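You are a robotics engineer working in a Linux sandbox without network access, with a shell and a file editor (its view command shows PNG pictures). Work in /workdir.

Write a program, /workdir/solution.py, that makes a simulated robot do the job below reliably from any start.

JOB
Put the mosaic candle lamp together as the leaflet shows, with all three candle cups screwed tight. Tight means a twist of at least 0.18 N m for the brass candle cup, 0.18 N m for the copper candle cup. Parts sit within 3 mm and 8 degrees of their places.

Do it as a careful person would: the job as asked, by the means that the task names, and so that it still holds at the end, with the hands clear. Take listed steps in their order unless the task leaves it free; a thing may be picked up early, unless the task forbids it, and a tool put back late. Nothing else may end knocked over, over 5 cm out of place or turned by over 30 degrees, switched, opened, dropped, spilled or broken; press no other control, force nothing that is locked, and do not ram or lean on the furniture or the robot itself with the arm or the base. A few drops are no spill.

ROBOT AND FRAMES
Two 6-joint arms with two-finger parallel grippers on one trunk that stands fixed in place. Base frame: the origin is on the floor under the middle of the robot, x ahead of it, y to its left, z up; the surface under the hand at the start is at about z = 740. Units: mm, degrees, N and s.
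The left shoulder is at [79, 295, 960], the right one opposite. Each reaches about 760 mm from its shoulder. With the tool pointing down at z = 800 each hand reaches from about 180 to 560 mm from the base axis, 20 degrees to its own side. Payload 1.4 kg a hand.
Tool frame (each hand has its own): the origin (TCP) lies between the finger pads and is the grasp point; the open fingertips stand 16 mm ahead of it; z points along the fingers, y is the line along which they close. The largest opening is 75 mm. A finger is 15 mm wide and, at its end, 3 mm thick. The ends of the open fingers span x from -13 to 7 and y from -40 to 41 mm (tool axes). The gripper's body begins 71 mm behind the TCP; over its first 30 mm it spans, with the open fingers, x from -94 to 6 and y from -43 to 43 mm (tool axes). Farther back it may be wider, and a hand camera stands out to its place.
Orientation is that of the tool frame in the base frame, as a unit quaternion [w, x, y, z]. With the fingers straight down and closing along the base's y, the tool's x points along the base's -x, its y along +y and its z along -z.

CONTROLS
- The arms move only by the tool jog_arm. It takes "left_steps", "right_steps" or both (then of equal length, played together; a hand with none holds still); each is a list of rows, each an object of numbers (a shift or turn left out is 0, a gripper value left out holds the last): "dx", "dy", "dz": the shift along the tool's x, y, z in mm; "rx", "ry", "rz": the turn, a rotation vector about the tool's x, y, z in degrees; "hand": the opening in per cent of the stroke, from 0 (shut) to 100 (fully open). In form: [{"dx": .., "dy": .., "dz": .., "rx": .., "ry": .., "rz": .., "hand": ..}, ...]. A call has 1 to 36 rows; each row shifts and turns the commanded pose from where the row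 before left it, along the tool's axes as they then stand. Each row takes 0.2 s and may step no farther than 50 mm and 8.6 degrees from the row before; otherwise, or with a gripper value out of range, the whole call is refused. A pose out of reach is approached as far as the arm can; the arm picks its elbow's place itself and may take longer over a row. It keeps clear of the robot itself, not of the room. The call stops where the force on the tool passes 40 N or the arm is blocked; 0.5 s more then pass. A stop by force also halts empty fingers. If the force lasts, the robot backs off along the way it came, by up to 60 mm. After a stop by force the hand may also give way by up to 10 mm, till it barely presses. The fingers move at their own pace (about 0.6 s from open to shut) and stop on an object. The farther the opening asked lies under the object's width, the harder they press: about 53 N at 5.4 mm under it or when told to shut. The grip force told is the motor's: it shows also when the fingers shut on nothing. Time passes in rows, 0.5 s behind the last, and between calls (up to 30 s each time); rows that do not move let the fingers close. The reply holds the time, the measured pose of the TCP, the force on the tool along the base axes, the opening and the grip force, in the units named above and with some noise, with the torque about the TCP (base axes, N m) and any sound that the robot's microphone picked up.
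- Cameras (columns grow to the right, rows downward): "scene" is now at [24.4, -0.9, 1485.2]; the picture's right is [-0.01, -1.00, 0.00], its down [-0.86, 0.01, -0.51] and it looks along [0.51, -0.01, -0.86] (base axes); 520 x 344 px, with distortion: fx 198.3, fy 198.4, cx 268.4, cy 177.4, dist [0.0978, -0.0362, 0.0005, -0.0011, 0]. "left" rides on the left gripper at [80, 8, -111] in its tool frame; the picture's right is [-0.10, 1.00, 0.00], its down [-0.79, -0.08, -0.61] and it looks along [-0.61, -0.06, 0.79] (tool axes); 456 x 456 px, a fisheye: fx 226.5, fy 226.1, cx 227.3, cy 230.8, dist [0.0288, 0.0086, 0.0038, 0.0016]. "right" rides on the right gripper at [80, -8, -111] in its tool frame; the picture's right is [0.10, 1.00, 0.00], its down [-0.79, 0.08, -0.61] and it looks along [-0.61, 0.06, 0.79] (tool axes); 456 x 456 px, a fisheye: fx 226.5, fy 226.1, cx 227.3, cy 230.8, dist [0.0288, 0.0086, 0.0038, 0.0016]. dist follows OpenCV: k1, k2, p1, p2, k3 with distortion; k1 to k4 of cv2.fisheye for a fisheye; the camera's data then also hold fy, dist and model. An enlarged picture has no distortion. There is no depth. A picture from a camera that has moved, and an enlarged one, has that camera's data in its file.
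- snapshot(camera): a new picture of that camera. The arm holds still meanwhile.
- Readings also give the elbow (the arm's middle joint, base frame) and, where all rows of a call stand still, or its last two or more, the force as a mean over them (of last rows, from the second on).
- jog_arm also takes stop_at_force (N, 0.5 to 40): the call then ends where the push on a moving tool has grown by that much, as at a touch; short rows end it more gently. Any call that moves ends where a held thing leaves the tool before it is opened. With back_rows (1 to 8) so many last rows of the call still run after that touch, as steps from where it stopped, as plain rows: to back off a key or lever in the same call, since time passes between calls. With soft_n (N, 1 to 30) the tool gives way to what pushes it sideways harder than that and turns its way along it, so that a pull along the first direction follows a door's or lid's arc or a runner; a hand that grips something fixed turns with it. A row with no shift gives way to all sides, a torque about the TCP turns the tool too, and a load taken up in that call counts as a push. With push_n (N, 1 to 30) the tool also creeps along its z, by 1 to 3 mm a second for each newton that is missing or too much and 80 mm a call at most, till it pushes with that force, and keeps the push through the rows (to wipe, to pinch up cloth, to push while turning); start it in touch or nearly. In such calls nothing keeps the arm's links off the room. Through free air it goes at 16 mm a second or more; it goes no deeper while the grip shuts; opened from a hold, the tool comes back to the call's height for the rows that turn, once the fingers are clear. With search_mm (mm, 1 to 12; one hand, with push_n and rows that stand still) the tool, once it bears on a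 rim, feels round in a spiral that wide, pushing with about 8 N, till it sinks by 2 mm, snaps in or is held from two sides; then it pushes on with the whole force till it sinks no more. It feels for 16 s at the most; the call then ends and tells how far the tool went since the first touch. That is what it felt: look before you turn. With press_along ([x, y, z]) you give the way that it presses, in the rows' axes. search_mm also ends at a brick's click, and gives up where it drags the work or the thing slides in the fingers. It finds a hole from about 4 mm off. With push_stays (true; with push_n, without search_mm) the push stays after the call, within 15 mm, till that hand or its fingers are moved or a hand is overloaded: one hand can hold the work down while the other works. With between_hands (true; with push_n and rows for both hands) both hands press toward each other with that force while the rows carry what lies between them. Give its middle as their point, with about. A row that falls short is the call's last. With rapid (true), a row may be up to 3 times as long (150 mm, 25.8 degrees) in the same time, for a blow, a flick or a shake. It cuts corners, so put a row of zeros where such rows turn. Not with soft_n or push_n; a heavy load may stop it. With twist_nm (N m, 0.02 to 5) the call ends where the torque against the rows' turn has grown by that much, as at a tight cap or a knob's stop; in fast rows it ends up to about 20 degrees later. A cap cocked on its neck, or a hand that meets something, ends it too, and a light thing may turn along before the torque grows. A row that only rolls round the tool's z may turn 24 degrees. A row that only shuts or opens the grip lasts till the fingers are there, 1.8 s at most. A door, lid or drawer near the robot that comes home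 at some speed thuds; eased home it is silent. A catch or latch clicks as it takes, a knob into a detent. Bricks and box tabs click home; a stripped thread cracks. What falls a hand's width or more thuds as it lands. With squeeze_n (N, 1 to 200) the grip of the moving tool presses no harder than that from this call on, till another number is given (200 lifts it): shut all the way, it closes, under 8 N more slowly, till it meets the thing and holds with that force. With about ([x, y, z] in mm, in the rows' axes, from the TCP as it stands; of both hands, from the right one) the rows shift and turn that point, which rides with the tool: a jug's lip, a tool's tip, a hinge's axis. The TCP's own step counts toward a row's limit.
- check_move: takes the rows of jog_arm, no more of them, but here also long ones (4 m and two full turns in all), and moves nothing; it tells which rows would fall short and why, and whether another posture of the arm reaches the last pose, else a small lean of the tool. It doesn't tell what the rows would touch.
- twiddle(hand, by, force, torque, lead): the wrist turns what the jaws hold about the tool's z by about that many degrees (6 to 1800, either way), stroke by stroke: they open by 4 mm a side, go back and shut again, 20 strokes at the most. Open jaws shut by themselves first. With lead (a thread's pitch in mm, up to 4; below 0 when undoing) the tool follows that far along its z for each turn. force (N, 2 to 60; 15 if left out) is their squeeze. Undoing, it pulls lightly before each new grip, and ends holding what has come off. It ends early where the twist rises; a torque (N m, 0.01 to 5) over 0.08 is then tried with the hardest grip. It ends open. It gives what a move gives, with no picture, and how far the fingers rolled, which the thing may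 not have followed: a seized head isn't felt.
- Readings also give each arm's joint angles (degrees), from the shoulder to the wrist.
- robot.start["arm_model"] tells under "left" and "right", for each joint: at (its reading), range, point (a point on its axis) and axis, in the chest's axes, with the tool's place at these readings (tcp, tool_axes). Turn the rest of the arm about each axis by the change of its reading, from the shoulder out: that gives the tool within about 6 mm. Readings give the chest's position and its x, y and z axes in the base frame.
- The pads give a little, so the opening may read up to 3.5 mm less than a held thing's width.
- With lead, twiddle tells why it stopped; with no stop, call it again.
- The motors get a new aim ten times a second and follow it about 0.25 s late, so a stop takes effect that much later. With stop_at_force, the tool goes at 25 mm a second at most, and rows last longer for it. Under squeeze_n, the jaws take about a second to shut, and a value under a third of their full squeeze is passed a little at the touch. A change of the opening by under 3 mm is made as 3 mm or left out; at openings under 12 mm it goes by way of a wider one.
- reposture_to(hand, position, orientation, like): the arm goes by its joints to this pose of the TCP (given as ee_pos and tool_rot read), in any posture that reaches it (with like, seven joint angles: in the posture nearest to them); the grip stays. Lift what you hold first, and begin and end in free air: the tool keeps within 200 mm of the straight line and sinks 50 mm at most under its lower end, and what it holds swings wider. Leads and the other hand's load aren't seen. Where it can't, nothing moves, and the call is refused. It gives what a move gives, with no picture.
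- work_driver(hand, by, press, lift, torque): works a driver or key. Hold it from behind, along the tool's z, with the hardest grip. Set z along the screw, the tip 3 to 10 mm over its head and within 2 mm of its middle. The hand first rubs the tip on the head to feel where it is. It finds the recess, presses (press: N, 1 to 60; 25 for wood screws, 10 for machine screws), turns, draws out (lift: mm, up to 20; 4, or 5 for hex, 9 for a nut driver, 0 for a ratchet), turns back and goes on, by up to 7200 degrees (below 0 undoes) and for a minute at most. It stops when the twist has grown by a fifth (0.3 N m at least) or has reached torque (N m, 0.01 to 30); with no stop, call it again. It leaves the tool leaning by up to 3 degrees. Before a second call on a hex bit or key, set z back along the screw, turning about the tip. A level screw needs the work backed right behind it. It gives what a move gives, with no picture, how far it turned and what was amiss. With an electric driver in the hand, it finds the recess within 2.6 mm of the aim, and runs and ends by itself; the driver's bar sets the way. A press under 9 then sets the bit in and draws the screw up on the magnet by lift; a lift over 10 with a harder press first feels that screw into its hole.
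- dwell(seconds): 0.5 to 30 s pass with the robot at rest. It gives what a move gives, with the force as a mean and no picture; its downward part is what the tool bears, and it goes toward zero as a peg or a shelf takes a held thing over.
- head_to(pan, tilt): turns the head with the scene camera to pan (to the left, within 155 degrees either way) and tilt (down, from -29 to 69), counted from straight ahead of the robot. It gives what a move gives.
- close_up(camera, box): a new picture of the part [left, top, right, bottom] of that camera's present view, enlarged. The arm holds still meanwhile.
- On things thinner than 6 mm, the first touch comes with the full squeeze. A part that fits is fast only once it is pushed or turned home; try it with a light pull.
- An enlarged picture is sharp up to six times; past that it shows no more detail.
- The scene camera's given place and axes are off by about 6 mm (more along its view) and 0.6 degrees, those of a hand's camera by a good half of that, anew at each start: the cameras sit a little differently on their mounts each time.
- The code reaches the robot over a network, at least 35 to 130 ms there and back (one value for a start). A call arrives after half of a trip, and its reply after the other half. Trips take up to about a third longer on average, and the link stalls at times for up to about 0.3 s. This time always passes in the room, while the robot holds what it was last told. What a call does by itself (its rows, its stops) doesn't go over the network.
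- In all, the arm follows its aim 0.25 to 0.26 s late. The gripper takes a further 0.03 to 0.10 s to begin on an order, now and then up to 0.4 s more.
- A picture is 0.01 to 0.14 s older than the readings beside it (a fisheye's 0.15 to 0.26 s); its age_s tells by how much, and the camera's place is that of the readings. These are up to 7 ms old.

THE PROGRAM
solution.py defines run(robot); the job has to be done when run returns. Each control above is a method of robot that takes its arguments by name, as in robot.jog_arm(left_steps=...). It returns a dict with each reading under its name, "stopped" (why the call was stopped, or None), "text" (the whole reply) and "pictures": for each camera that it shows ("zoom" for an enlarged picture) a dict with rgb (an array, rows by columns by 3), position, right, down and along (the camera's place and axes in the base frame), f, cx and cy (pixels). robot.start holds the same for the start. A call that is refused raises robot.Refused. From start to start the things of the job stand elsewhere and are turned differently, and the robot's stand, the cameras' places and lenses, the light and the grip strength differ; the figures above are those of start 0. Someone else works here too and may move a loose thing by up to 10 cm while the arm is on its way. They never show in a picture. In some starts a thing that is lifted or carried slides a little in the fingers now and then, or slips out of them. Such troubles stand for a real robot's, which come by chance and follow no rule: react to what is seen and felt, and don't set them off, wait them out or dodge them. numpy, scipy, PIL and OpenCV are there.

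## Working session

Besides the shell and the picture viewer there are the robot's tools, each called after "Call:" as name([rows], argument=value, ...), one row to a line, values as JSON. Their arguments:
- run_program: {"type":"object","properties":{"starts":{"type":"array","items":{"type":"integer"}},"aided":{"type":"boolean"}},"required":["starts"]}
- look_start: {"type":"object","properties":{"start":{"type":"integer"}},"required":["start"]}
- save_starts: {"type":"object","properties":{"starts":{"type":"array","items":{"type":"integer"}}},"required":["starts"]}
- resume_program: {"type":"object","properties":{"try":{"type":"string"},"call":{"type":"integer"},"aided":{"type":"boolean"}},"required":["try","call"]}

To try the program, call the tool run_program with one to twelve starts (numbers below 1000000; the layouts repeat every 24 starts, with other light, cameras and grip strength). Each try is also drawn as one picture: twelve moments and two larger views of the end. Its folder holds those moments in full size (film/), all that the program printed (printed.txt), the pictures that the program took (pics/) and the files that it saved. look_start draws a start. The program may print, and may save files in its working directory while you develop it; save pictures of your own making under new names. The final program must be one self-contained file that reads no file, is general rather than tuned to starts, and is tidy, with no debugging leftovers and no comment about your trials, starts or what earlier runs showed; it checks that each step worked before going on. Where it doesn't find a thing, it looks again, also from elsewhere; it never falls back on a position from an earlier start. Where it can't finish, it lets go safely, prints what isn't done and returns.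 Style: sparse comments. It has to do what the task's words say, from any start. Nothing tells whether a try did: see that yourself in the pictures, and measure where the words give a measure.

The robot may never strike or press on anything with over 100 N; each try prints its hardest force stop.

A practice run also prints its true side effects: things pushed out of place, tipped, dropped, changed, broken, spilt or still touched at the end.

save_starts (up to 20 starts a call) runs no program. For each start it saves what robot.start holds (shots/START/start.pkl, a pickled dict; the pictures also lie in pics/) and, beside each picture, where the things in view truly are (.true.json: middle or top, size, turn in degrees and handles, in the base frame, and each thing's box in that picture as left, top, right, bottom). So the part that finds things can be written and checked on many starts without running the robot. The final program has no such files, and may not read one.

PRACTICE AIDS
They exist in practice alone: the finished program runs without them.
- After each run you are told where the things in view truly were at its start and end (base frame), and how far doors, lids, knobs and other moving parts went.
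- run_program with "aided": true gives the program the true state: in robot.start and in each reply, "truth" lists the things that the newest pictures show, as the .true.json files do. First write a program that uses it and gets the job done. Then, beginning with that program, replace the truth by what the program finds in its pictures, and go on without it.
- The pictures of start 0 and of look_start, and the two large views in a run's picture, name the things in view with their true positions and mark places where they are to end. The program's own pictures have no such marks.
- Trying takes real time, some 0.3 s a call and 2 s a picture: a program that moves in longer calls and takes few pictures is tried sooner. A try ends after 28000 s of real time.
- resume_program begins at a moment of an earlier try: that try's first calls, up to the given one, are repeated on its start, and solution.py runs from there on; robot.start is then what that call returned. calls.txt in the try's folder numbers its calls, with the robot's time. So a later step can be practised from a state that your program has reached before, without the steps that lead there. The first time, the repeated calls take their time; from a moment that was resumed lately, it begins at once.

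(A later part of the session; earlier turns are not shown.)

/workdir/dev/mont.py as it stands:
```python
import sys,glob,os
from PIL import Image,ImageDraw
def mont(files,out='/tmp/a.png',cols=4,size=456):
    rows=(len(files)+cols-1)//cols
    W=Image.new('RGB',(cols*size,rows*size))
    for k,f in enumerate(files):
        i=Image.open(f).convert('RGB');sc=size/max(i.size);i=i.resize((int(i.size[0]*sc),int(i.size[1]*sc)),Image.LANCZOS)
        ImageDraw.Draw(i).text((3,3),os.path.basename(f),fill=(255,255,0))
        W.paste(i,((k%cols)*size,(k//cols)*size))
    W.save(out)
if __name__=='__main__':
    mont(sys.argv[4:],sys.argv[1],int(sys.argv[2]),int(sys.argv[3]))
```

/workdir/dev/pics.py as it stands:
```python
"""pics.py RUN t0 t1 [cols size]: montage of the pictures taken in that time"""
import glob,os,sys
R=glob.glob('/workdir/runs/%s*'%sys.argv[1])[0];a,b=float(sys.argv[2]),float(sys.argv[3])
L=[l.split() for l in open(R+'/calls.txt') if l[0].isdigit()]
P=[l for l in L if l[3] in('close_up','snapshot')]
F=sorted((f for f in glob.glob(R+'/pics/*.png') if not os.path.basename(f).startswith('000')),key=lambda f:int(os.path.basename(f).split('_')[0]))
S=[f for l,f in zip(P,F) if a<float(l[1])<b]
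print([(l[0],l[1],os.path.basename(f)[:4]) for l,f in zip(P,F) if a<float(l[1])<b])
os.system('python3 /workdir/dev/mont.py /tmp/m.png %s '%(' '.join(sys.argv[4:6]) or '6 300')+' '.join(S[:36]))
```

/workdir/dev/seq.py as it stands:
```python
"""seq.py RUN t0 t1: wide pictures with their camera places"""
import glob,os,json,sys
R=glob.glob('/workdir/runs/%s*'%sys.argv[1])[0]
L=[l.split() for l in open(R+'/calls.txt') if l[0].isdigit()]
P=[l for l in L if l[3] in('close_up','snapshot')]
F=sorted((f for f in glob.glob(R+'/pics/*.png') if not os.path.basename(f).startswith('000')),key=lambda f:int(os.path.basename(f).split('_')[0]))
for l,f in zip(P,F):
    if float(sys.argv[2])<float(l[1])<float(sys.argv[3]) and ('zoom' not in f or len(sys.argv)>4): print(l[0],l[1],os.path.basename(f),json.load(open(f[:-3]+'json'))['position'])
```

Call:
run_program(starts=[1056,1057,1058,1059,1060,1061,1062,1063,1064,1065,1066,1067])

```text
start 1056: the program ran to its end; ended at 2045 s after 1404 calls; force stops 0; side effects: none; picture: runs/054_start1056/film.png
truly, at the start (base frame, mm): lamp foot middle [551.0, 66.0, 826.0], turned 158.0 degrees; brass bell middle [315.0, 102.0, 753.0], turned -36.0 degrees; painted ball middle [444.0, 223.0, 762.0], turned 76.0 degrees; arm bar middle [638.0, 380.0, 752.0], turned 91.0 degrees; brass column middle [314.0, -72.0, 762.0], turned -115.0 degrees; drip pan middle [412.0, 447.0, 746.0], turned 72.0 degrees; short candle middle [414.0, -78.0, 761.0], turned -155.0 degrees; blue mosaic shade middle [577.0, -92.0, 780.0], turned 2.0 degrees; drip pan middle [262.0, 261.0, 746.0], turned 96.0 degrees; short candle middle [423.0, 157.0, 761.0], turned -99.0 degrees; blue mosaic shade middle [693.0, -252.0, 780.0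], turned -42.0 degrees; drip pan middle [567.0, 275.0, 746.0], turned -1.0 degrees; short candle middle [382.0, -320.0, 761.0], turned 63.0 degrees; red mosaic shade middle [491.0, -124.0, 780.0], turned -101.0 degrees; brass candle cup middle [672.0, -86.0, 754.0], turned 140.0 degrees; brass candle cup middle [673.0, -160.0, 754.0], turned 72.0 degrees
truly, at the end (base frame, mm): lamp foot middle [292.0, 23.0, 826.0], turned 143.0 degrees; brass bell middle [291.0, 22.0, 785.0], turned 29.0 degrees; painted ball middle [291.0, 22.0, 820.0], turned 45.0 degrees; arm bar middle [291.0, 23.0, 854.0], turned 53.0 degrees; brass column middle [291.0, 23.0, 876.0], turned -17.0 degrees; drip pan middle [349.0, 98.0, 860.0], turned -151.0 degrees; short candle middle [291.0, 22.0, 940.0], turned 158.0 degrees; blue mosaic shade middle [349.0, 99.0, 898.0], turned 75.0 degrees; drip pan middle [234.0, -52.0, 860.0], turned -173.0 degrees; short candle middle [349.0, 99.0, 895.0], turned -78.0 degrees; blue mosaic shade middle [233.0, -51.0, 898.0], turned 51.0 degrees; drip pan middle [291.0, 23.0, 905.0], turned -50.0 degrees; short candle middle [234.0, -53.0, 895.0], turned 56.0 degrees; red mosaic shade middle [293.0, 24.0, 943.0], turned 2.0 degrees; brass candle cup middle [349.0, 99.0, 875.0], turned -167.0 degrees; brass candle cup middle [234.0, -53.0, 875.0], turned 129.0 degrees
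Trying again: the brass cup lies otherwise than it seemed.
Trying again: the blue shade has slipped.
The blue shade has fallen out of the hand.
The brass cup is tight at 0.43 N m.
The brass cup is tight at 0.42 N m.
The copper cup is tight at 0.46 N m.
The lamp is put together and its three cups are tight.

start 1057: the program ran to its end; ended at 2121 s after 1443 calls; force stops 0; side effects: none; picture: runs/054_start1057/film.png
truly, at the start (base frame, mm): lamp foot middle [688.0, -194.0, 826.0], turned -141.0 degrees; brass bell middle [382.0, 365.0, 753.0], turned 95.0 degrees; painted ball middle [362.0, 15.0, 762.0], turned 30.0 degrees; arm bar middle [547.0, -4.0, 752.0], turned -161.0 degrees; brass column middle [503.0, -191.0, 762.0], turned 169.0 degrees; drip pan middle [571.0, 205.0, 746.0], turned -105.0 degrees; short candle middle [477.0, -248.0, 761.0], turned -159.0 degrees; blue mosaic shade middle [660.0, -363.0, 780.0], turned 51.0 degrees; drip pan middle [420.0, 148.0, 746.0], turned -40.0 degrees; short candle middle [656.0, 87.0, 761.0], turned -127.0 degrees; blue mosaic shade middle [333.0, -77.0, 780.0], turned -178.0 degrees; drip pan middle [536.0, 304.0, 746.0], turned 9.0 degrees; short candle middle [489.0, -509.0, 761.0], turned 160.0 degrees; red mosaic shade middle [548.0, -479.0, 780.0], turned -175.0 degrees; brass candle cup middle [530.0, -315.0, 754.0], turned 137.0 degrees; brass candle cup middle [489.0, -408.0, 754.0], turned 119.0 degrees
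truly, at the end (base frame, mm): lamp foot middle [289.0, -4.0, 826.0], turned -95.0 degrees; brass bell middle [289.0, -4.0, 785.0], turned -123.0 degrees; painted ball middle [288.0, -3.0, 820.0], turned 139.0 degrees; arm bar middle [289.0, -4.0, 854.0], turned -95.0 degrees; brass column middle [289.0, -4.0, 876.0], turned -87.0 degrees; drip pan middle [289.0, -4.0, 905.0], turned -171.0 degrees; short candle middle [289.0, -3.0, 940.0], turned -166.0 degrees; blue mosaic shade middle [282.0, -97.0, 898.0], turned 46.0 degrees; drip pan middle [280.0, -98.0, 860.0], turned -48.0 degrees; short candle middle [298.0, 91.0, 895.0], turned -169.0 degrees; blue mosaic shade middle [299.0, 92.0, 898.0], turned 47.0 degrees; drip pan middle [298.0, 91.0, 860.0], turned -71.0 degrees; short candle middle [280.0, -98.0, 895.0], turned -173.0 degrees; red mosaic shade middle [290.0, -3.0, 943.0], turned -151.0 degrees
Trying again: something has been moved.
Trying again: the brass pan is not in its place.
The brass cup is tight at 0.42 N m.
The brass cup is tight at 0.39 N m.
The copper cup is tight at 0.40 N m.
The lamp is put together and its three cups are tight.

start 1058: the program ran to its end; ended at 2110 s after 1535 calls; force stops 0; side effects: none; picture: runs/054_start1058/film.png
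truly, at the start (base frame, mm): lamp foot middle [500.0, 30.0, 826.0], turned -90.0 degrees; brass bell middle [505.0, 331.0, 753.0], turned -79.0 degrees; painted ball middle [394.0, 214.0, 762.0], turned -8.0 degrees; arm bar middle [720.0, -1.0, 752.0], turned -165.0 degrees; brass column middle [709.0, 90.0, 762.0], turned -47.0 degrees; drip pan middle [555.0, 182.0, 746.0], turned 157.0 degrees; blue mosaic shade middle [343.0, -157.0, 780.0], turned -125.0 degrees; drip pan middle [309.0, 12.0, 746.0], turned -165.0 degrees; short candle middle [475.0, -345.0, 761.0], turned -171.0 degrees; blue mosaic shade middle [540.0, -201.0, 780.0], turned 1.0 degrees; drip pan middle [453.0, 428.0, 746.0], turned 7.0 degrees; short candle middle [333.0, -57.0, 761.0], turned -169.0 degrees; red mosaic shade middle [614.0, -110.0, 780.0], turned 75.0 degrees; brass candle cup middle [382.0, -49.0, 754.0], turned 16.0 degrees; brass candle cup middle [735.0, -125.0, 754.0], turned 39.0 degrees; copper candle cup middle [543.0, -265.0, 754.0], turned 166.0 degrees
truly, at the end (base frame, mm): lamp foot middle [292.0, 94.0, 826.0], turned -115.0 degrees; brass bell middle [293.0, 94.0, 785.0], turned 89.0 degrees; painted ball middle [293.0, 94.0, 820.0], turned -12.0 degrees; arm bar middle [292.0, 94.0, 854.0], turned 66.0 degrees; brass column middle [292.0, 94.0, 876.0], turned -121.0 degrees; drip pan middle [254.0, 7.0, 860.0], turned 115.0 degrees; short candle middle [292.0, 94.0, 940.0], turned 130.0 degrees; blue mosaic shade middle [331.0, 180.0, 898.0], turned -109.0 degrees; drip pan middle [292.0, 94.0, 905.0], turned -40.0 degrees; short candle middle [253.0, 8.0, 895.0], turned -136.0 degrees; blue mosaic shade middle [254.0, 8.0, 898.0], turned 46.0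 degrees; drip pan middle [331.0, 180.0, 860.0], turned 133.0 degrees; short candle middle [331.0, 180.0, 895.0], turned 138.0 degrees; red mosaic shade middle [292.0, 95.0, 943.0], turned 169.0 degrees
Trying again: the brass pan is not in its place.
Trying again: the brass pan is not in its place.
Trying again: the brass pan is not in its place.
The brass cup is tight at 0.48 N m.
The brass cup is tight at 0.48 N m.
The copper cup is tight at 0.42 N m.
The lamp is put together and its three cups are tight.

start 1059: the program ran to its end; ended at 1867 s after 1342 calls; force stops 0; side effects: none; picture: runs/054_start1059/film.png
truly, at the start (base frame, mm): lamp foot middle [365.0, 64.0, 826.0], turned -66.0 degrees; brass bell middle [394.0, -120.0, 753.0], turned 3.0 degrees; painted ball middle [577.0, 135.0, 762.0], turned -16.0 degrees; arm bar middle [420.0, 420.0, 752.0], turned 169.0 degrees; brass column middle [503.0, -72.0, 762.0], turned -124.0 degrees; drip pan middle [550.0, 303.0, 746.0], turned -149.0 degrees; short candle middle [649.0, -326.0, 761.0], turned -90.0 degrees; blue mosaic shade middle [686.0, -25.0, 780.0], turned 2.0 degrees; drip pan middle [447.0, 292.0, 746.0], turned 169.0 degrees; short candle middle [445.0, -370.0, 761.0], turned -3.0 degrees; blue mosaic shade middle [511.0, -233.0, 780.0], turned -2.0 degrees; drip pan middle [643.0, 308.0, 746.0], turned 176.0 degrees; short candle middle [495.0, 27.0, 761.0], turned -115.0 degrees; red mosaic shade middle [273.0, -326.0, 780.0], turned -57.0 degrees; brass candle cup middle [634.0, 45.0, 754.0], turned 88.0 degrees; brass candle cup middle [474.0, -143.0, 754.0], turned -166.0 degrees
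truly, at the end (base frame, mm): lamp foot middle [285.0, 0.0, 826.0], turned -94.0 degrees; brass bell middle [285.0, 0.0, 785.0], turned 18.0 degrees; painted ball middle [285.0, -1.0, 820.0], turned -50.0 degrees; arm bar middle [286.0, 0.0, 854.0], turned 85.0 degrees; brass column middle [286.0, -1.0, 876.0], turned -59.0 degrees; drip pan middle [285.0, 0.0, 905.0], turned 170.0 degrees; short candle middle [286.0, 0.0, 940.0], turned -93.0 degrees; blue mosaic shade middle [295.0, 93.0, 898.0], turned 107.0 degrees; drip pan middle [277.0, -95.0, 860.0], turned -119.0 degrees; short candle middle [277.0, -95.0, 895.0], turned 32.0 degrees; blue mosaic shade middle [278.0, -97.0, 898.0], turned 13.0 degrees; drip pan middle [294.0, 94.0, 860.0], turned 91.0 degrees; short candle middle [294.0, 94.0, 895.0], turned -78.0 degrees; red mosaic shade middle [286.0, 1.0, 943.0], turned -82.0 degrees; brass candle cup middle [294.0, 94.0, 875.0], turned 120.0 degrees; brass candle cup middle [278.0, -95.0, 875.0], turned -115.0 degrees
Trying again: the brass pan is not in its place.
The brass cup is tight at 0.39 N m.
The brass cup is tight at 0.53 N m.
The copper cup is tight at 0.42 N m.
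The lamp is put together and its three cups are tight.

start 1060: the program ran to its end; ended at 2103 s after 1478 calls; force stops 0; side effects: none; picture: runs/054_start1060/film.png
truly, at the start (base frame, mm): lamp foot middle [475.0, -76.0, 826.0], turned 7.0 degrees; brass bell middle [286.0, 381.0, 753.0], turned -37.0 degrees; painted ball middle [568.0, 309.0, 762.0], turned -14.0 degrees; arm bar middle [710.0, 36.0, 752.0], turned -79.0 degrees; brass column middle [431.0, 185.0, 762.0], turned -44.0 degrees; drip pan middle [420.0, 457.0, 746.0], turned -134.0 degrees; short candle middle [371.0, 87.0, 761.0], turned 34.0 degrees; blue mosaic shade middle [287.0, 23.0, 780.0], turned 14.0 degrees; drip pan middle [225.0, 135.0, 746.0], turned 104.0 degrees; short candle middle [594.0, -22.0, 761.0], turned 44.0 degrees; blue mosaic shade middle [552.0, -259.0, 780.0], turned -91.0 degrees; drip pan middle [598.0, 448.0, 746.0], turned -12.0 degrees; short candle middle [406.0, -321.0, 761.0], turned -51.0 degrees; red mosaic shade middle [781.0, -153.0, 780.0], turned -112.0 degrees; brass candle cup middle [637.0, 39.0, 754.0], turned 118.0 degrees; brass candle cup middle [389.0, -215.0, 754.0], turned -69.0 degrees
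truly, at the end (base frame, mm): lamp foot middle [294.0, -32.0, 826.0], turned 23.0 degrees; brass bell middle [294.0, -33.0, 785.0], turned 105.0 degrees; painted ball middle [294.0, -33.0, 820.0], turned -73.0 degrees; arm bar middle [294.0, -32.0, 854.0], turned -67.0 degrees; brass column middle [295.0, -32.0, 876.0], turned -165.0 degrees; drip pan middle [258.0, 56.0, 860.0], turned 180.0 degrees; short candle middle [258.0, 55.0, 895.0], turned 28.0 degrees; blue mosaic shade middle [331.0, -121.0, 898.0], turned 50.0 degrees; drip pan middle [331.0, -120.0, 860.0], turned 177.0 degrees; short candle middle [294.0, -33.0, 940.0], turned 87.0 degrees; blue mosaic shade middle [258.0, 57.0, 898.0], turned -56.0 degrees; drip pan middle [293.0, -32.0, 905.0], turned -33.0 degrees; short candle middle [331.0, -120.0, 895.0], turned 56.0 degrees; red mosaic shade middle [293.0, -31.0, 943.0], turned -58.0 degrees; brass candle cup middle [258.0, 55.0, 875.0], turned 99.0 degrees; brass candle cup middle [331.0, -120.0, 875.0], turned -138.0 degrees
The brass cup is tight at 0.43 N m.
Trying again: the brass cup is not where it was.
The brass cup is tight at 0.45 N m.
The copper cup is tight at 0.48 N m.
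Trying again: the blue shade has slipped.
The blue shade has fallen out of the hand.
The lamp is put together and its three cups are tight.

start 1061: the program ran to its end; ended at 1998 s after 1420 calls; force stops 0; side effects: none; picture: runs/054_start1061/film.png
truly, at the start (base frame, mm): lamp foot middle [643.0, -83.0, 826.0], turned 140.0 degrees; brass bell middle [494.0, -38.0, 753.0], turned 51.0 degrees; painted ball middle [503.0, 214.0, 762.0], turned 129.0 degrees; arm bar middle [633.0, 232.0, 752.0], turned -99.0 degrees; brass column middle [663.0, 65.0, 762.0], turned -56.0 degrees; drip pan middle [439.0, 449.0, 746.0], turned -52.0 degrees; short candle middle [436.0, 176.0, 761.0], turned 73.0 degrees; blue mosaic shade middle [287.0, -23.0, 780.0], turned 101.0 degrees; drip pan middle [325.0, 289.0, 746.0], turned 123.0 degrees; short candle middle [410.0, -246.0, 761.0], turned 7.0 degrees; blue mosaic shade middle [605.0, -402.0, 780.0], turned 60.0 degrees; drip pan middle [531.0, 98.0, 746.0], turned 149.0 degrees; short candle middle [491.0, -141.0, 761.0], turned 91.0 degrees; red mosaic shade middle [317.0, -204.0, 780.0], turned 174.0 degrees; brass candle cup middle [511.0, -316.0, 754.0], turned 18.0 degrees; brass candle cup middle [461.0, -196.0, 754.0], turned 167.0 degrees
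truly, at the end (base frame, mm): lamp foot middle [289.0, 31.0, 826.0], turned 94.0 degrees; brass bell middle [288.0, 31.0, 785.0], turned 126.0 degrees; painted ball middle [288.0, 30.0, 820.0], turned 93.0 degrees; arm bar middle [288.0, 31.0, 854.0], turned 94.0 degrees; brass column middle [288.0, 31.0, 876.0], turned -115.0 degrees; drip pan middle [283.0, 125.0, 860.0], turned -118.0 degrees; short candle middle [283.0, 126.0, 895.0], turned 159.0 degrees; blue mosaic shade middle [294.0, -62.0, 898.0], turned -69.0 degrees; drip pan middle [288.0, 32.0, 905.0], turned 89.0 degrees; short candle middle [294.0, -63.0, 895.0], turned 21.0 degrees; blue mosaic shade middle [284.0, 126.0, 898.0], turned 120.0 degrees; drip pan middle [294.0, -63.0, 860.0], turned 92.0 degrees; short candle middle [289.0, 31.0, 940.0], turned 108.0 degrees; red mosaic shade middle [289.0, 33.0, 943.0], turned 139.0 degrees; brass candle cup middle [294.0, -64.0, 875.0], turned 97.0 degrees; brass candle cup middle [282.0, 126.0, 875.0], turned -26.0 degrees
Trying again: the brass cup has slipped.
The brass cup has fallen out of the hand.
The brass cup is tight at 0.46 N m.
The brass cup is tight at 0.44 N m.
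Trying again: the copper cup lies otherwise than it seemed.
The copper cup is tight at 0.40 N m.
The lamp is put together and its three cups are tight.

start 1062: the program ran to its end; ended at 2183 s after 1495 calls; force stops 0; side effects: none; picture: runs/054_start1062/film.png
truly, at the start (base frame, mm): lamp foot middle [486.0, -92.0, 826.0], turned 1.0 degrees; brass bell middle [335.0, -97.0, 753.0], turned -1.0 degrees; painted ball middle [451.0, 141.0, 762.0], turned -153.0 degrees; arm bar middle [256.0, 271.0, 752.0], turned 114.0 degrees; brass column middle [444.0, 364.0, 762.0], turned -109.0 degrees; drip pan middle [500.0, 263.0, 746.0], turned -177.0 degrees; short candle middle [746.0, -141.0, 761.0], turned 73.0 degrees; blue mosaic shade middle [653.0, -181.0, 780.0], turned 141.0 degrees; drip pan middle [594.0, 143.0, 746.0], turned -33.0 degrees; short candle middle [479.0, 28.0, 761.0], turned -6.0 degrees; blue mosaic shade middle [662.0, -458.0, 780.0], turned 9.0 degrees; drip pan middle [595.0, 281.0, 746.0], turned -49.0 degrees; short candle middle [405.0, -313.0, 761.0], turned 113.0 degrees; red mosaic shade middle [477.0, -233.0, 780.0], turned -103.0 degrees; brass candle cup middle [269.0, -378.0, 754.0], turned -22.0 degrees; brass candle cup middle [568.0, -202.0, 754.0], turned -76.0 degrees
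truly, at the end (base frame, mm): lamp foot middle [286.0, 1.0, 826.0], turned -1.0 degrees; brass bell middle [286.0, 1.0, 785.0], turned -81.0 degrees; painted ball middle [285.0, 1.0, 820.0], turned 176.0 degrees; arm bar middle [287.0, 1.0, 854.0], turned 90.0 degrees; brass column middle [287.0, 1.0, 876.0], turned 99.0 degrees; drip pan middle [287.0, 1.0, 905.0], turned 109.0 degrees; short candle middle [287.0, 1.0, 940.0], turned 115.0 degrees; blue mosaic shade middle [287.0, 97.0, 898.0], turned -37.0 degrees; drip pan middle [286.0, -93.0, 860.0], turned -72.0 degrees; short candle middle [288.0, 96.0, 895.0], turned -76.0 degrees; blue mosaic shade middle [286.0, -93.0, 898.0], turned 29.0 degrees; drip pan middle [288.0, 96.0, 860.0], turned -96.0 degrees; short candle middle [286.0, -94.0, 895.0], turned -168.0 degrees; red mosaic shade middle [288.0, 2.0, 943.0], turned -2.0 degrees; brass candle cup middle [286.0, -94.0, 875.0], turned 107.0 degrees; brass candle cup middle [287.0, 96.0, 875.0], turned -175.0 degrees
Trying again: the painted ball has slipped.
The painted ball has fallen out of the hand.
Trying again: the brass pan has slipped.
The brass pan has fallen out of the hand.
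Trying again: the brass pan has slipped.
The brass pan has fallen out of the hand.
The brass cup is tight at 0.49 N m.
Trying again: the brass cup has slipped.
The brass cup has fallen out of the hand.
The brass cup is tight at 0.45 N m.
The copper cup is tight at 0.47 N m.
The lamp is put together and its three cups are tight.

start 1063: the program ran to its end; ended at 1992 s after 1373 calls; force stops 0; side effects: none; picture: runs/054_start1063/film.png
truly, at the start (base frame, mm): lamp foot middle [608.0, 52.0, 826.0], turned 92.0 degrees; brass bell middle [315.0, 121.0, 753.0], turned -108.0 degrees; painted ball middle [412.0, 220.0, 762.0], turned 43.0 degrees; arm bar middle [634.0, 290.0, 752.0], turned -86.0 degrees; brass column middle [438.0, -63.0, 762.0], turned 173.0 degrees; drip pan middle [333.0, 412.0, 746.0], turned 179.0 degrees; short candle middle [727.0, -59.0, 761.0], turned 37.0 degrees; blue mosaic shade middle [731.0, -167.0, 780.0], turned -2.0 degrees; drip pan middle [528.0, 315.0, 746.0], turned 10.0 degrees; short candle middle [409.0, -20.0, 761.0], turned 152.0 degrees; blue mosaic shade middle [306.0, -125.0, 780.0], turned 51.0 degrees; drip pan middle [514.0, 452.0, 746.0], turned 16.0 degrees; short candle middle [518.0, -245.0, 761.0], turned 134.0 degrees; red mosaic shade middle [624.0, -310.0, 780.0], turned -129.0 degrees; brass candle cup middle [446.0, 119.0, 754.0], turned 114.0 degrees; brass candle cup middle [547.0, -188.0, 754.0], turned 95.0 degrees
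truly, at the end (base frame, mm): lamp foot middle [310.0, 5.0, 826.0], turned 47.0 degrees; brass bell middle [311.0, 5.0, 785.0], turned -146.0 degrees; painted ball middle [311.0, 5.0, 820.0], turned -147.0 degrees; arm bar middle [310.0, 6.0, 854.0], turned 46.0 degrees; brass column middle [310.0, 6.0, 876.0], turned -122.0 degrees; drip pan middle [310.0, 5.0, 905.0], turned 141.0 degrees; short candle middle [310.0, 5.0, 940.0], turned -35.0 degrees; blue mosaic shade middle [376.0, 75.0, 898.0], turned 103.0 degrees; drip pan middle [245.0, -63.0, 860.0], turned -100.0 degrees; blue mosaic shade middle [245.0, -61.0, 898.0], turned 154.0 degrees; drip pan middle [375.0, 75.0, 860.0], turned -26.0 degrees; short candle middle [245.0, -63.0, 895.0], turned -168.0 degrees; red mosaic shade middle [310.0, 6.0, 943.0], turned -62.0 degrees; brass candle cup middle [245.0, -63.0, 875.0], turned 151.0 degrees; copper candle cup middle [310.0, 5.0, 920.0], turned -170.0 degrees
The brass cup is tight at 0.47 N m.
The brass cup is tight at 0.51 N m.
The copper cup is tight at 0.39 N m.
Trying again: the blue shade has slipped.
The blue shade has fallen out of the hand.
The lamp is put together and its three cups are tight.

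start 1064: the program ran to its end; ended at 2111 s after 1528 calls; force stops 0; side effects: none; picture: runs/054_start1064/film.png
truly, at the start (base frame, mm): lamp foot middle [686.0, -13.0, 826.0], turned -16.0 degrees; brass bell middle [422.0, -31.0, 753.0], turned -153.0 degrees; painted ball middle [543.0, 51.0, 762.0], turned -175.0 degrees; arm bar middle [641.0, 314.0, 752.0], turned -94.0 degrees; brass column middle [444.0, 195.0, 762.0], turned -169.0 degrees; drip pan middle [437.0, 339.0, 746.0], turned -122.0 degrees; short candle middle [444.0, 50.0, 761.0], turned -67.0 degrees; blue mosaic shade middle [406.0, -220.0, 780.0], turned -130.0 degrees; drip pan middle [549.0, 172.0, 746.0], turned -111.0 degrees; short candle middle [561.0, -101.0, 761.0], turned 57.0 degrees; blue mosaic shade middle [283.0, -60.0, 780.0], turned -46.0 degrees; drip pan middle [309.0, 150.0, 746.0], turned 175.0 degrees; short candle middle [517.0, -380.0, 761.0], turned -1.0 degrees; red mosaic shade middle [387.0, -345.0, 780.0], turned 179.0 degrees; brass candle cup middle [406.0, 109.0, 754.0], turned 8.0 degrees; brass candle cup middle [495.0, -498.0, 754.0], turned -32.0 degrees
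truly, at the end (base frame, mm): lamp foot middle [290.0, -32.0, 826.0], turned -10.0 degrees; brass bell middle [290.0, -31.0, 785.0], turned -37.0 degrees; painted ball middle [290.0, -31.0, 820.0], turned -109.0 degrees; arm bar middle [290.0, -32.0, 854.0], turned -99.0 degrees; brass column middle [291.0, -32.0, 876.0], turned 166.0 degrees; drip pan middle [306.0, 62.0, 860.0], turned 180.0 degrees; short candle middle [307.0, 61.0, 895.0], turned -165.0 degrees; blue mosaic shade middle [305.0, 62.0, 898.0], turned -32.0 degrees; drip pan middle [291.0, -32.0, 905.0], turned -127.0 degrees; short candle middle [275.0, -126.0, 895.0], turned -3.0 degrees; blue mosaic shade middle [276.0, -125.0, 898.0], turned -75.0 degrees; drip pan middle [275.0, -125.0, 860.0], turned 168.0 degrees; short candle middle [290.0, -32.0, 940.0], turned 20.0 degrees; red mosaic shade middle [291.0, -31.0, 943.0], turned -140.0 degrees
The brass cup is tight at 0.41 N m.
Trying again: there is less room round the brass cup than it seemed.
The brass cup is tight at 0.41 N m.
The copper cup is tight at 0.51 N m.
The lamp is put together and its three cups are tight.

start 1065: the program ran to its end; ended at 1961 s after 1339 calls; force stops 0; side effects: none; picture: runs/054_start1065/film.png
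truly, at the start (base frame, mm): lamp foot middle [502.0, 68.0, 826.0], turned -92.0 degrees; brass bell middle [442.0, -106.0, 753.0], turned -115.0 degrees; painted ball middle [311.0, 68.0, 762.0], turned 147.0 degrees; arm bar middle [534.0, 197.0, 752.0], turned 169.0 degrees; brass column middle [615.0, -22.0, 762.0], turned 72.0 degrees; drip pan middle [395.0, 459.0, 746.0], turned 17.0 degrees; short candle middle [651.0, -258.0, 761.0], turned -99.0 degrees; blue mosaic shade middle [727.0, 59.0, 780.0], turned 43.0 degrees; drip pan middle [350.0, 216.0, 746.0], turned -129.0 degrees; short candle middle [576.0, -201.0, 761.0], turned -102.0 degrees; blue mosaic shade middle [727.0, -356.0, 780.0], turned -49.0 degrees; drip pan middle [566.0, 322.0, 746.0], turned -29.0 degrees; short candle middle [384.0, -197.0, 761.0], turned -85.0 degrees; red mosaic shade middle [704.0, -55.0, 780.0], turned -66.0 degrees; brass candle cup middle [629.0, -165.0, 754.0], turned 43.0 degrees; brass candle cup middle [356.0, -28.0, 754.0], turned -167.0 degrees
truly, at the end (base frame, mm): lamp foot middle [290.0, 35.0, 826.0], turned -109.0 degrees; brass bell middle [290.0, 36.0, 785.0], turned 62.0 degrees; painted ball middle [290.0, 36.0, 820.0], turned -157.0 degrees; arm bar middle [290.0, 35.0, 854.0], turned 69.0 degrees; brass column middle [291.0, 35.0, 876.0], turned 125.0 degrees; drip pan middle [325.0, 123.0, 860.0], turned 155.0 degrees; short candle middle [257.0, -54.0, 895.0], turned 0.0 degrees; blue mosaic shade middle [325.0, 122.0, 898.0], turned 62.0 degrees; drip pan middle [256.0, -53.0, 860.0], turned 59.0 degrees; short candle middle [290.0, 35.0, 940.0], turned -131.0 degrees; blue mosaic shade middle [256.0, -52.0, 898.0], turned 58.0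 degrees; drip pan middle [291.0, 35.0, 905.0], turned -91.0 degrees; short candle middle [324.0, 123.0, 895.0], turned -96.0 degrees; red mosaic shade middle [291.0, 36.0, 943.0], turned 24.0 degrees; brass candle cup middle [324.0, 124.0, 875.0], turned -82.0 degrees; brass candle cup middle [256.0, -54.0, 875.0], turned 104.0 degrees
The brass cup is tight at 0.46 N m.
The brass cup is tight at 0.39 N m.
The copper cup is tight at 0.41 N m.
The lamp is put together and its three cups are tight.

start 1066: the program ran to its end; ended at 2034 s after 1401 calls; force stops 0; side effects: none; picture: runs/054_start1066/film.png
truly, at the start (base frame, mm): lamp foot middle [507.0, 37.0, 826.0], turned -90.0 degrees; brass bell middle [391.0, 26.0, 753.0], turned 73.0 degrees; painted ball middle [525.0, 210.0, 762.0], turned -29.0 degrees; arm bar middle [546.0, 409.0, 752.0], turned -33.0 degrees; brass column middle [643.0, 185.0, 762.0], turned 26.0 degrees; drip pan middle [302.0, 27.0, 746.0], turned -174.0 degrees; short candle middle [382.0, -51.0, 761.0], turned 77.0 degrees; blue mosaic shade middle [577.0, -118.0, 780.0], turned 11.0 degrees; drip pan middle [667.0, 83.0, 746.0], turned -28.0 degrees; short candle middle [723.0, 10.0, 761.0], turned -120.0 degrees; blue mosaic shade middle [570.0, -225.0, 780.0], turned 83.0 degrees; drip pan middle [320.0, 319.0, 746.0], turned 151.0 degrees; short candle middle [477.0, -178.0, 761.0], turned 12.0 degrees; red mosaic shade middle [509.0, -456.0, 780.0], turned 6.0 degrees; brass candle cup middle [650.0, -213.0, 754.0], turned 122.0 degrees; brass candle cup middle [492.0, -293.0, 754.0], turned -62.0 degrees
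truly, at the end (base frame, mm): lamp foot middle [293.0, 54.0, 826.0], turned -90.0 degrees; brass bell middle [293.0, 54.0, 785.0], turned 155.0 degrees; painted ball middle [293.0, 53.0, 820.0], turned -58.0 degrees; arm bar middle [293.0, 54.0, 854.0], turned -90.0 degrees; brass column middle [293.0, 54.0, 876.0], turned -64.0 degrees; drip pan middle [293.0, 54.0, 905.0], turned -171.0 degrees; short candle middle [293.0, 54.0, 940.0], turned 128.0 degrees; blue mosaic shade middle [293.0, 150.0, 898.0], turned 30.0 degrees; drip pan middle [292.0, -41.0, 860.0], turned 34.0 degrees; short candle middle [293.0, 149.0, 895.0], turned -41.0 degrees; blue mosaic shade middle [293.0, -41.0, 898.0], turned 133.0 degrees; drip pan middle [293.0, 149.0, 860.0], turned 70.0 degrees; short candle middle [292.0, -41.0, 895.0], turned 63.0 degrees; red mosaic shade middle [294.0, 56.0, 943.0], turned 67.0 degrees; brass candle cup middle [293.0, -41.0, 875.0], turned 87.0 degrees; copper candle cup middle [293.0, 54.0, 920.0], turned 158.0 degrees
Trying again: the brass pan has slipped.
The brass pan has fallen out of the hand.
Trying again: the brass pan has slipped.
The brass cup is tight at 0.45 N m.
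The brass cup is tight at 0.45 N m.
The copper cup is tight at 0.39 N m.
The lamp is put together and its three cups are tight.

start 1067: the program ran to its end; ended at 2051 s after 1386 calls; force stops 0; side effects: none; picture: runs/054_start1067/film.png
truly, at the start (base frame, mm): lamp foot middle [683.0, 82.0, 826.0], turned 162.0 degrees; brass bell middle [282.0, 163.0, 753.0], turned -60.0 degrees; painted ball middle [445.0, 365.0, 762.0], turned -90.0 degrees; arm bar middle [642.0, 320.0, 752.0], turned -98.0 degrees; brass column middle [367.0, 559.0, 762.0], turned -134.0 degrees; drip pan middle [535.0, 472.0, 746.0], turned -68.0 degrees; short candle middle [390.0, 220.0, 761.0], turned 17.0 degrees; blue mosaic shade middle [320.0, 28.0, 780.0], turned 93.0 degrees; drip pan middle [550.0, 365.0, 746.0], turned 35.0 degrees; short candle middle [570.0, -329.0, 761.0], turned -83.0 degrees; blue mosaic shade middle [431.0, 56.0, 780.0], turned 155.0 degrees; drip pan middle [478.0, 265.0, 746.0], turned 11.0 degrees; short candle middle [374.0, -208.0, 761.0], turned -105.0 degrees; red mosaic shade middle [599.0, -240.0, 780.0], turned -122.0 degrees; brass candle cup middle [508.0, -103.0, 754.0], turned 0.0 degrees; brass candle cup middle [508.0, -175.0, 754.0], turned -93.0 degrees
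truly, at the end (base frame, mm): lamp foot middle [291.0, 6.0, 826.0], turned 117.0 degrees; brass bell middle [290.0, 5.0, 785.0], turned 7.0 degrees; painted ball middle [291.0, 6.0, 820.0], turned 57.0 degrees; arm bar middle [291.0, 5.0, 854.0], turned -63.0 degrees; brass column middle [291.0, 5.0, 876.0], turned 139.0 degrees; drip pan middle [248.0, 89.0, 860.0], turned -90.0 degrees; short candle middle [247.0, 90.0, 895.0], turned 154.0 degrees; blue mosaic shade middle [335.0, -79.0, 898.0], turned 11.0 degrees; drip pan middle [291.0, 6.0, 905.0], turned -3.0 degrees; short candle middle [335.0, -79.0, 895.0], turned -45.0 degrees; blue mosaic shade middle [247.0, 89.0, 898.0], turned -18.0 degrees; drip pan middle [334.0, -79.0, 860.0], turned 81.0 degrees; short candle middle [291.0, 5.0, 940.0], turned -58.0 degrees; red mosaic shade middle [292.0, 7.0, 943.0], turned -96.0 degrees; brass candle cup middle [335.0, -79.0, 875.0], turned -144.0 degrees; copper candle cup middle [291.0, 6.0, 920.0], turned -161.0 degrees
Trying again: the brass pan is not in its place.
The brass cup is tight at 0.47 N m.
The brass cup is tight at 0.47 N m.
The copper cup is tight at 0.49 N m.
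The lamp is put together and its three cups are tight.
```

```bash
cd /workdir; for r in 044 047 051 054; do echo run $r; cat runs/${r}_start*/printed.txt | grep -v "is tight\|put together" | sed 's/(stopped.*//' | sort | uniq -c | sort -rn; done; grep -l "pan is not in" runs/0{44,47,51,54}_*/printed.txt
```

```text
run 044
run 047
     14 Trying again: jog_arm refused: row 1 steps farther than a row can; nothing moved.
     10 Trying again: no way to slide the brass cup.
      4 Trying again: the brass cup lies otherwise than it seemed.
      4 Trying again: something has been moved.
      3 Trying again: the copper cup lies otherwise than it seemed.
      3 Trying again: the brass pan is not where it was.
      2 Trying again: the brass cup is not in its place.
      2 Trying again: a part sticks to the lamp.
      1 Trying again: the red shade has slipped.
      1 Trying again: the painted ball is not where it was.
      1 Trying again: the left hand was stopped 
      1 Trying again: the hand does not get down to the brass cup.
      1 Trying again: the copper cup has slipped.
      1 Trying again: the brass foot is not where it was.
      1 Trying again: the brass cup sits badly in the hand.
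      1 Trying again: the brass cup is not where it was.
      1 Trying again: the brass cup has slipped.
      1 Trying again: the brass column is not where it was.
      1 Trying again: the brass bar has slipped.
      1 Trying again: the blue shade is not where it was.
      1 Trying again: the blue shade has been pushed aside.
      1 The red shade has fallen out of the hand.
      1 The copper cup has fallen out of the hand.
      1 The brass cup has fallen out of the hand.
      1 The brass bar has fallen out of the hand.
      1 Stopped: no way to slide the brass cup. Not done: brass cup, copper cup, white candle, white candle, white candle, blue shade, blue shade, red shade
      1 Stopped: jog_arm refused: row 1 steps farther than a row can; nothing moved. Not done: brass cup, copper cup, white candle, white candle, white candle, blue shade, blue shade, red shade
run 051
     10 Trying again: no way to slide the brass cup.
      6 Trying again: the brass cup lies otherwise than it seemed.
      3 Trying again: the brass cup has slipped.
      3 Trying again: the brass cup has been pushed aside.
      2 Trying again: the brass pan has slipped.
      2 Trying again: the brass foot is not where it was.
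      2 Trying again: something has been moved.
      2 The brass pan has fallen out of the hand.
      2 The brass cup has fallen out of the hand.
      1 Trying again: there is less room round the brass cup than it seemed.
      1 Trying again: the painted ball has slipped.
      1 Trying again: the left hand was stopped 
      1 Trying again: the copper cup lies otherwise than it seemed.
      1 Trying again: the brass pan is not where it was.
      1 Trying again: the brass cup sits badly in the hand.
      1 Trying again: something is in the way of the copper cup.
      1 The painted ball has fallen out of the hand.
      1 Stopped: no way to slide the brass cup. Not done: brass cup, brass cup, copper cup, white candle, white candle, white candle, blue shade, blue shade, red shade
run 054
      6 Trying again: the brass pan is not in its place.
      4 Trying again: the brass pan has slipped.
      3 Trying again: the blue shade has slipped.
      3 The brass pan has fallen out of the hand.
      3 The blue shade has fallen out of the hand.
      2 Trying again: the brass cup has slipped.
      2 The brass cup has fallen out of the hand.
      1 Trying again: there is less room round the brass cup than it seemed.
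      1 Trying again: the painted ball has slipped.
      1 Trying again: the copper cup lies otherwise than it seemed.
      1 Trying again: the brass cup lies otherwise than it seemed.
      1 Trying again: the brass cup is not where it was.
      1 Trying again: something has been moved.
      1 The painted ball has fallen out of the hand.
runs/054_start1057/printed.txt
runs/054_start1058/printed.txt
runs/054_start1059/printed.txt
runs/054_start1067/printed.txt
```

View /workdir/runs/054_start1058/film.png

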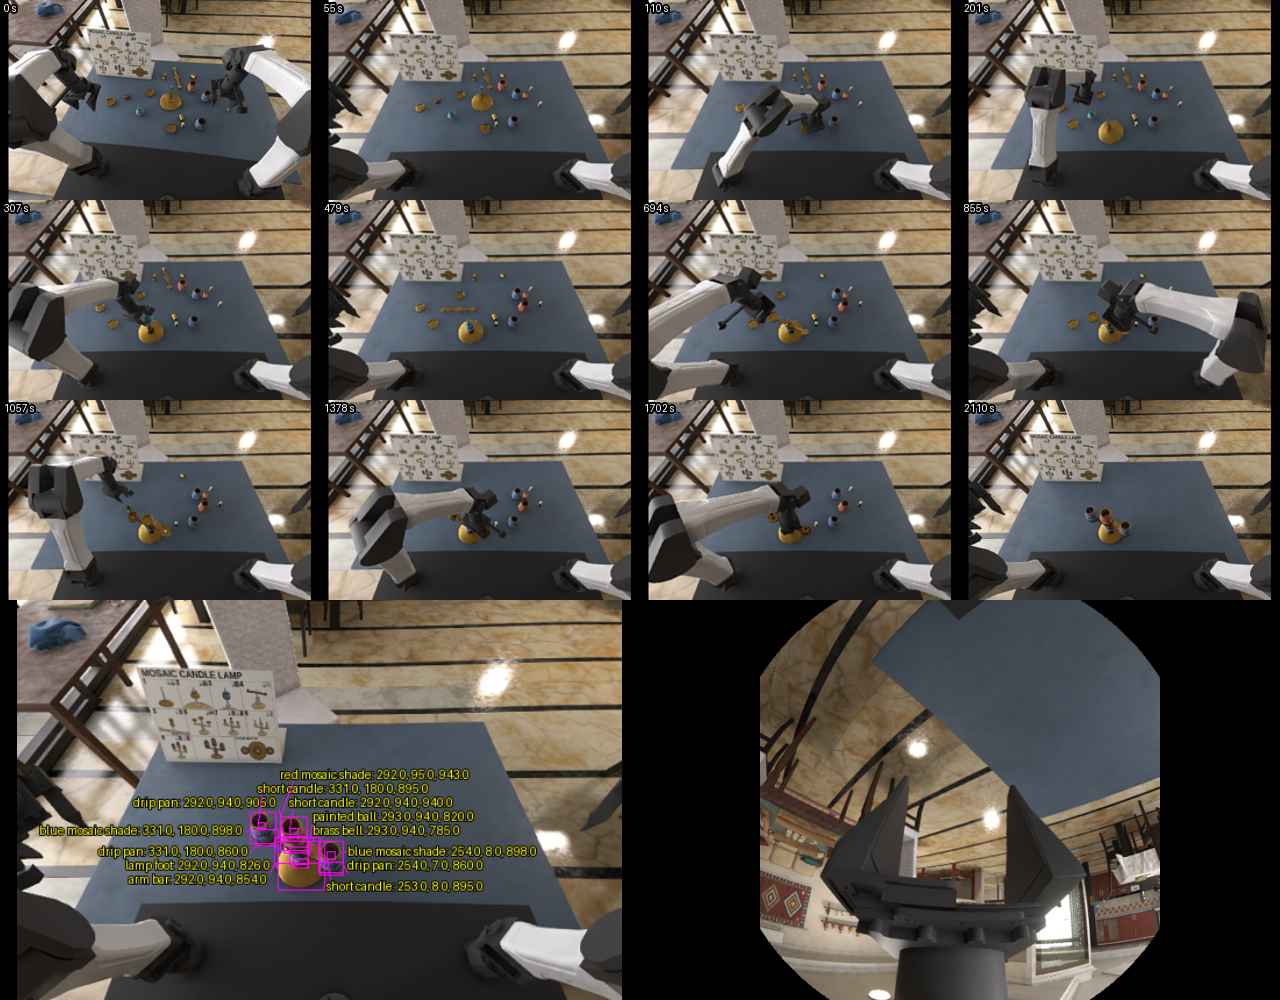

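```bash
cd /workdir; python dev/seq.py 054_start1059 380 800; ls runs/044* -d | head -3
```

```text
335 441.8 376_left.png [519.2, 324.5, 920.6]
384 500.2 427_left.png [234.9, 181.5, 1061.7]
434 551.7 479_left.png [375.0, 369.3, 946.8]
485 619.5 532_left.png [445.9, 316.1, 949.3]
525 671.0 573_left.png [499.4, 82.8, 856.4]
537 687.1 586_left.png [283.1, 379.4, 853.0]
557 719.8 607_left.png [283.0, 176.7, 881.7]
570 737.9 620_left.png [277.2, 220.1, 1004.4]
592 763.0 643_left.png [216.0, 157.8, 980.5]
runs/044_start1032
runs/044_start1033
runs/044_start1034
```

```bash
cd /workdir; python dev/pics.py 054_start1059 615 765 6 270; grep -n "head_to" runs/054_start1059/calls.txt; sed -n '495,520p' runs/054_start1059/calls.txt | tr '\n' ';'
```

```text
[('484', '619.3', '531_'), ('485', '619.5', '532_'), ('487', '621.5', '534_'), ('489', '622.9', '536_'), ('495', '630.6', '542_'), ('497', '635.4', '544_'), ('498', '635.7', '545_'), ('502', '639.2', '549_'), ('503', '639.4', '550_'), ('520', '659.2', '568_'), ('521', '659.3', '569_'), ('523', '670.4', '571_'), ('524', '670.6', '572_'), ('525', '671.0', '573_'), ('528', '674.1', '576_'), ('530', '675.7', '578_'), ('535', '682.8', '584_'), ('537', '687.1', '586_'), ('538', '687.5', '587_'), ('540', '689.8', '589_'), ('553', '705.8', '602_'), ('555', '719.2', '605_'), ('556', '719.4', '606_'), ('557', '719.8', '607_'), ('560', '722.7', '610_'), ('562', '724.4', '612_'), ('568', '732.4', '618_'), ('570', '737.9', '620_'), ('571', '738.2', '621_'), ('573', '740.3', '623_'), ('589', '758.9', '640_'), ('591', '762.7', '642_'), ('592', '763.0', '643_')]
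3:3 8.1 s head_to
495 630.6 s close_up;496 635.3 s jog_arm;497 635.4 s close_up;498 635.7 s close_up;499 637.2 s jog_arm;500 638.2 s jog_arm;501 639.2 s jog_arm;502 639.2 s close_up;503 639.4 s close_up;504 640.8 s jog_arm;505 642.0 s jog_arm;506 643.2 s jog_arm;507 644.4 s jog_arm;508 645.5 s jog_arm;509 646.7 s jog_arm;510 647.9 s jog_arm;511 649.1 s jog_arm;512 650.3 s jog_arm;513 651.6 s jog_arm;514 652.8 s jog_arm;515 654.0 s jog_arm;516 655.1 s jog_arm;517 656.1 s jog_arm;518 657.5 s jog_arm;519 659.1 s jog_arm;520 659.2 s close_up;
```

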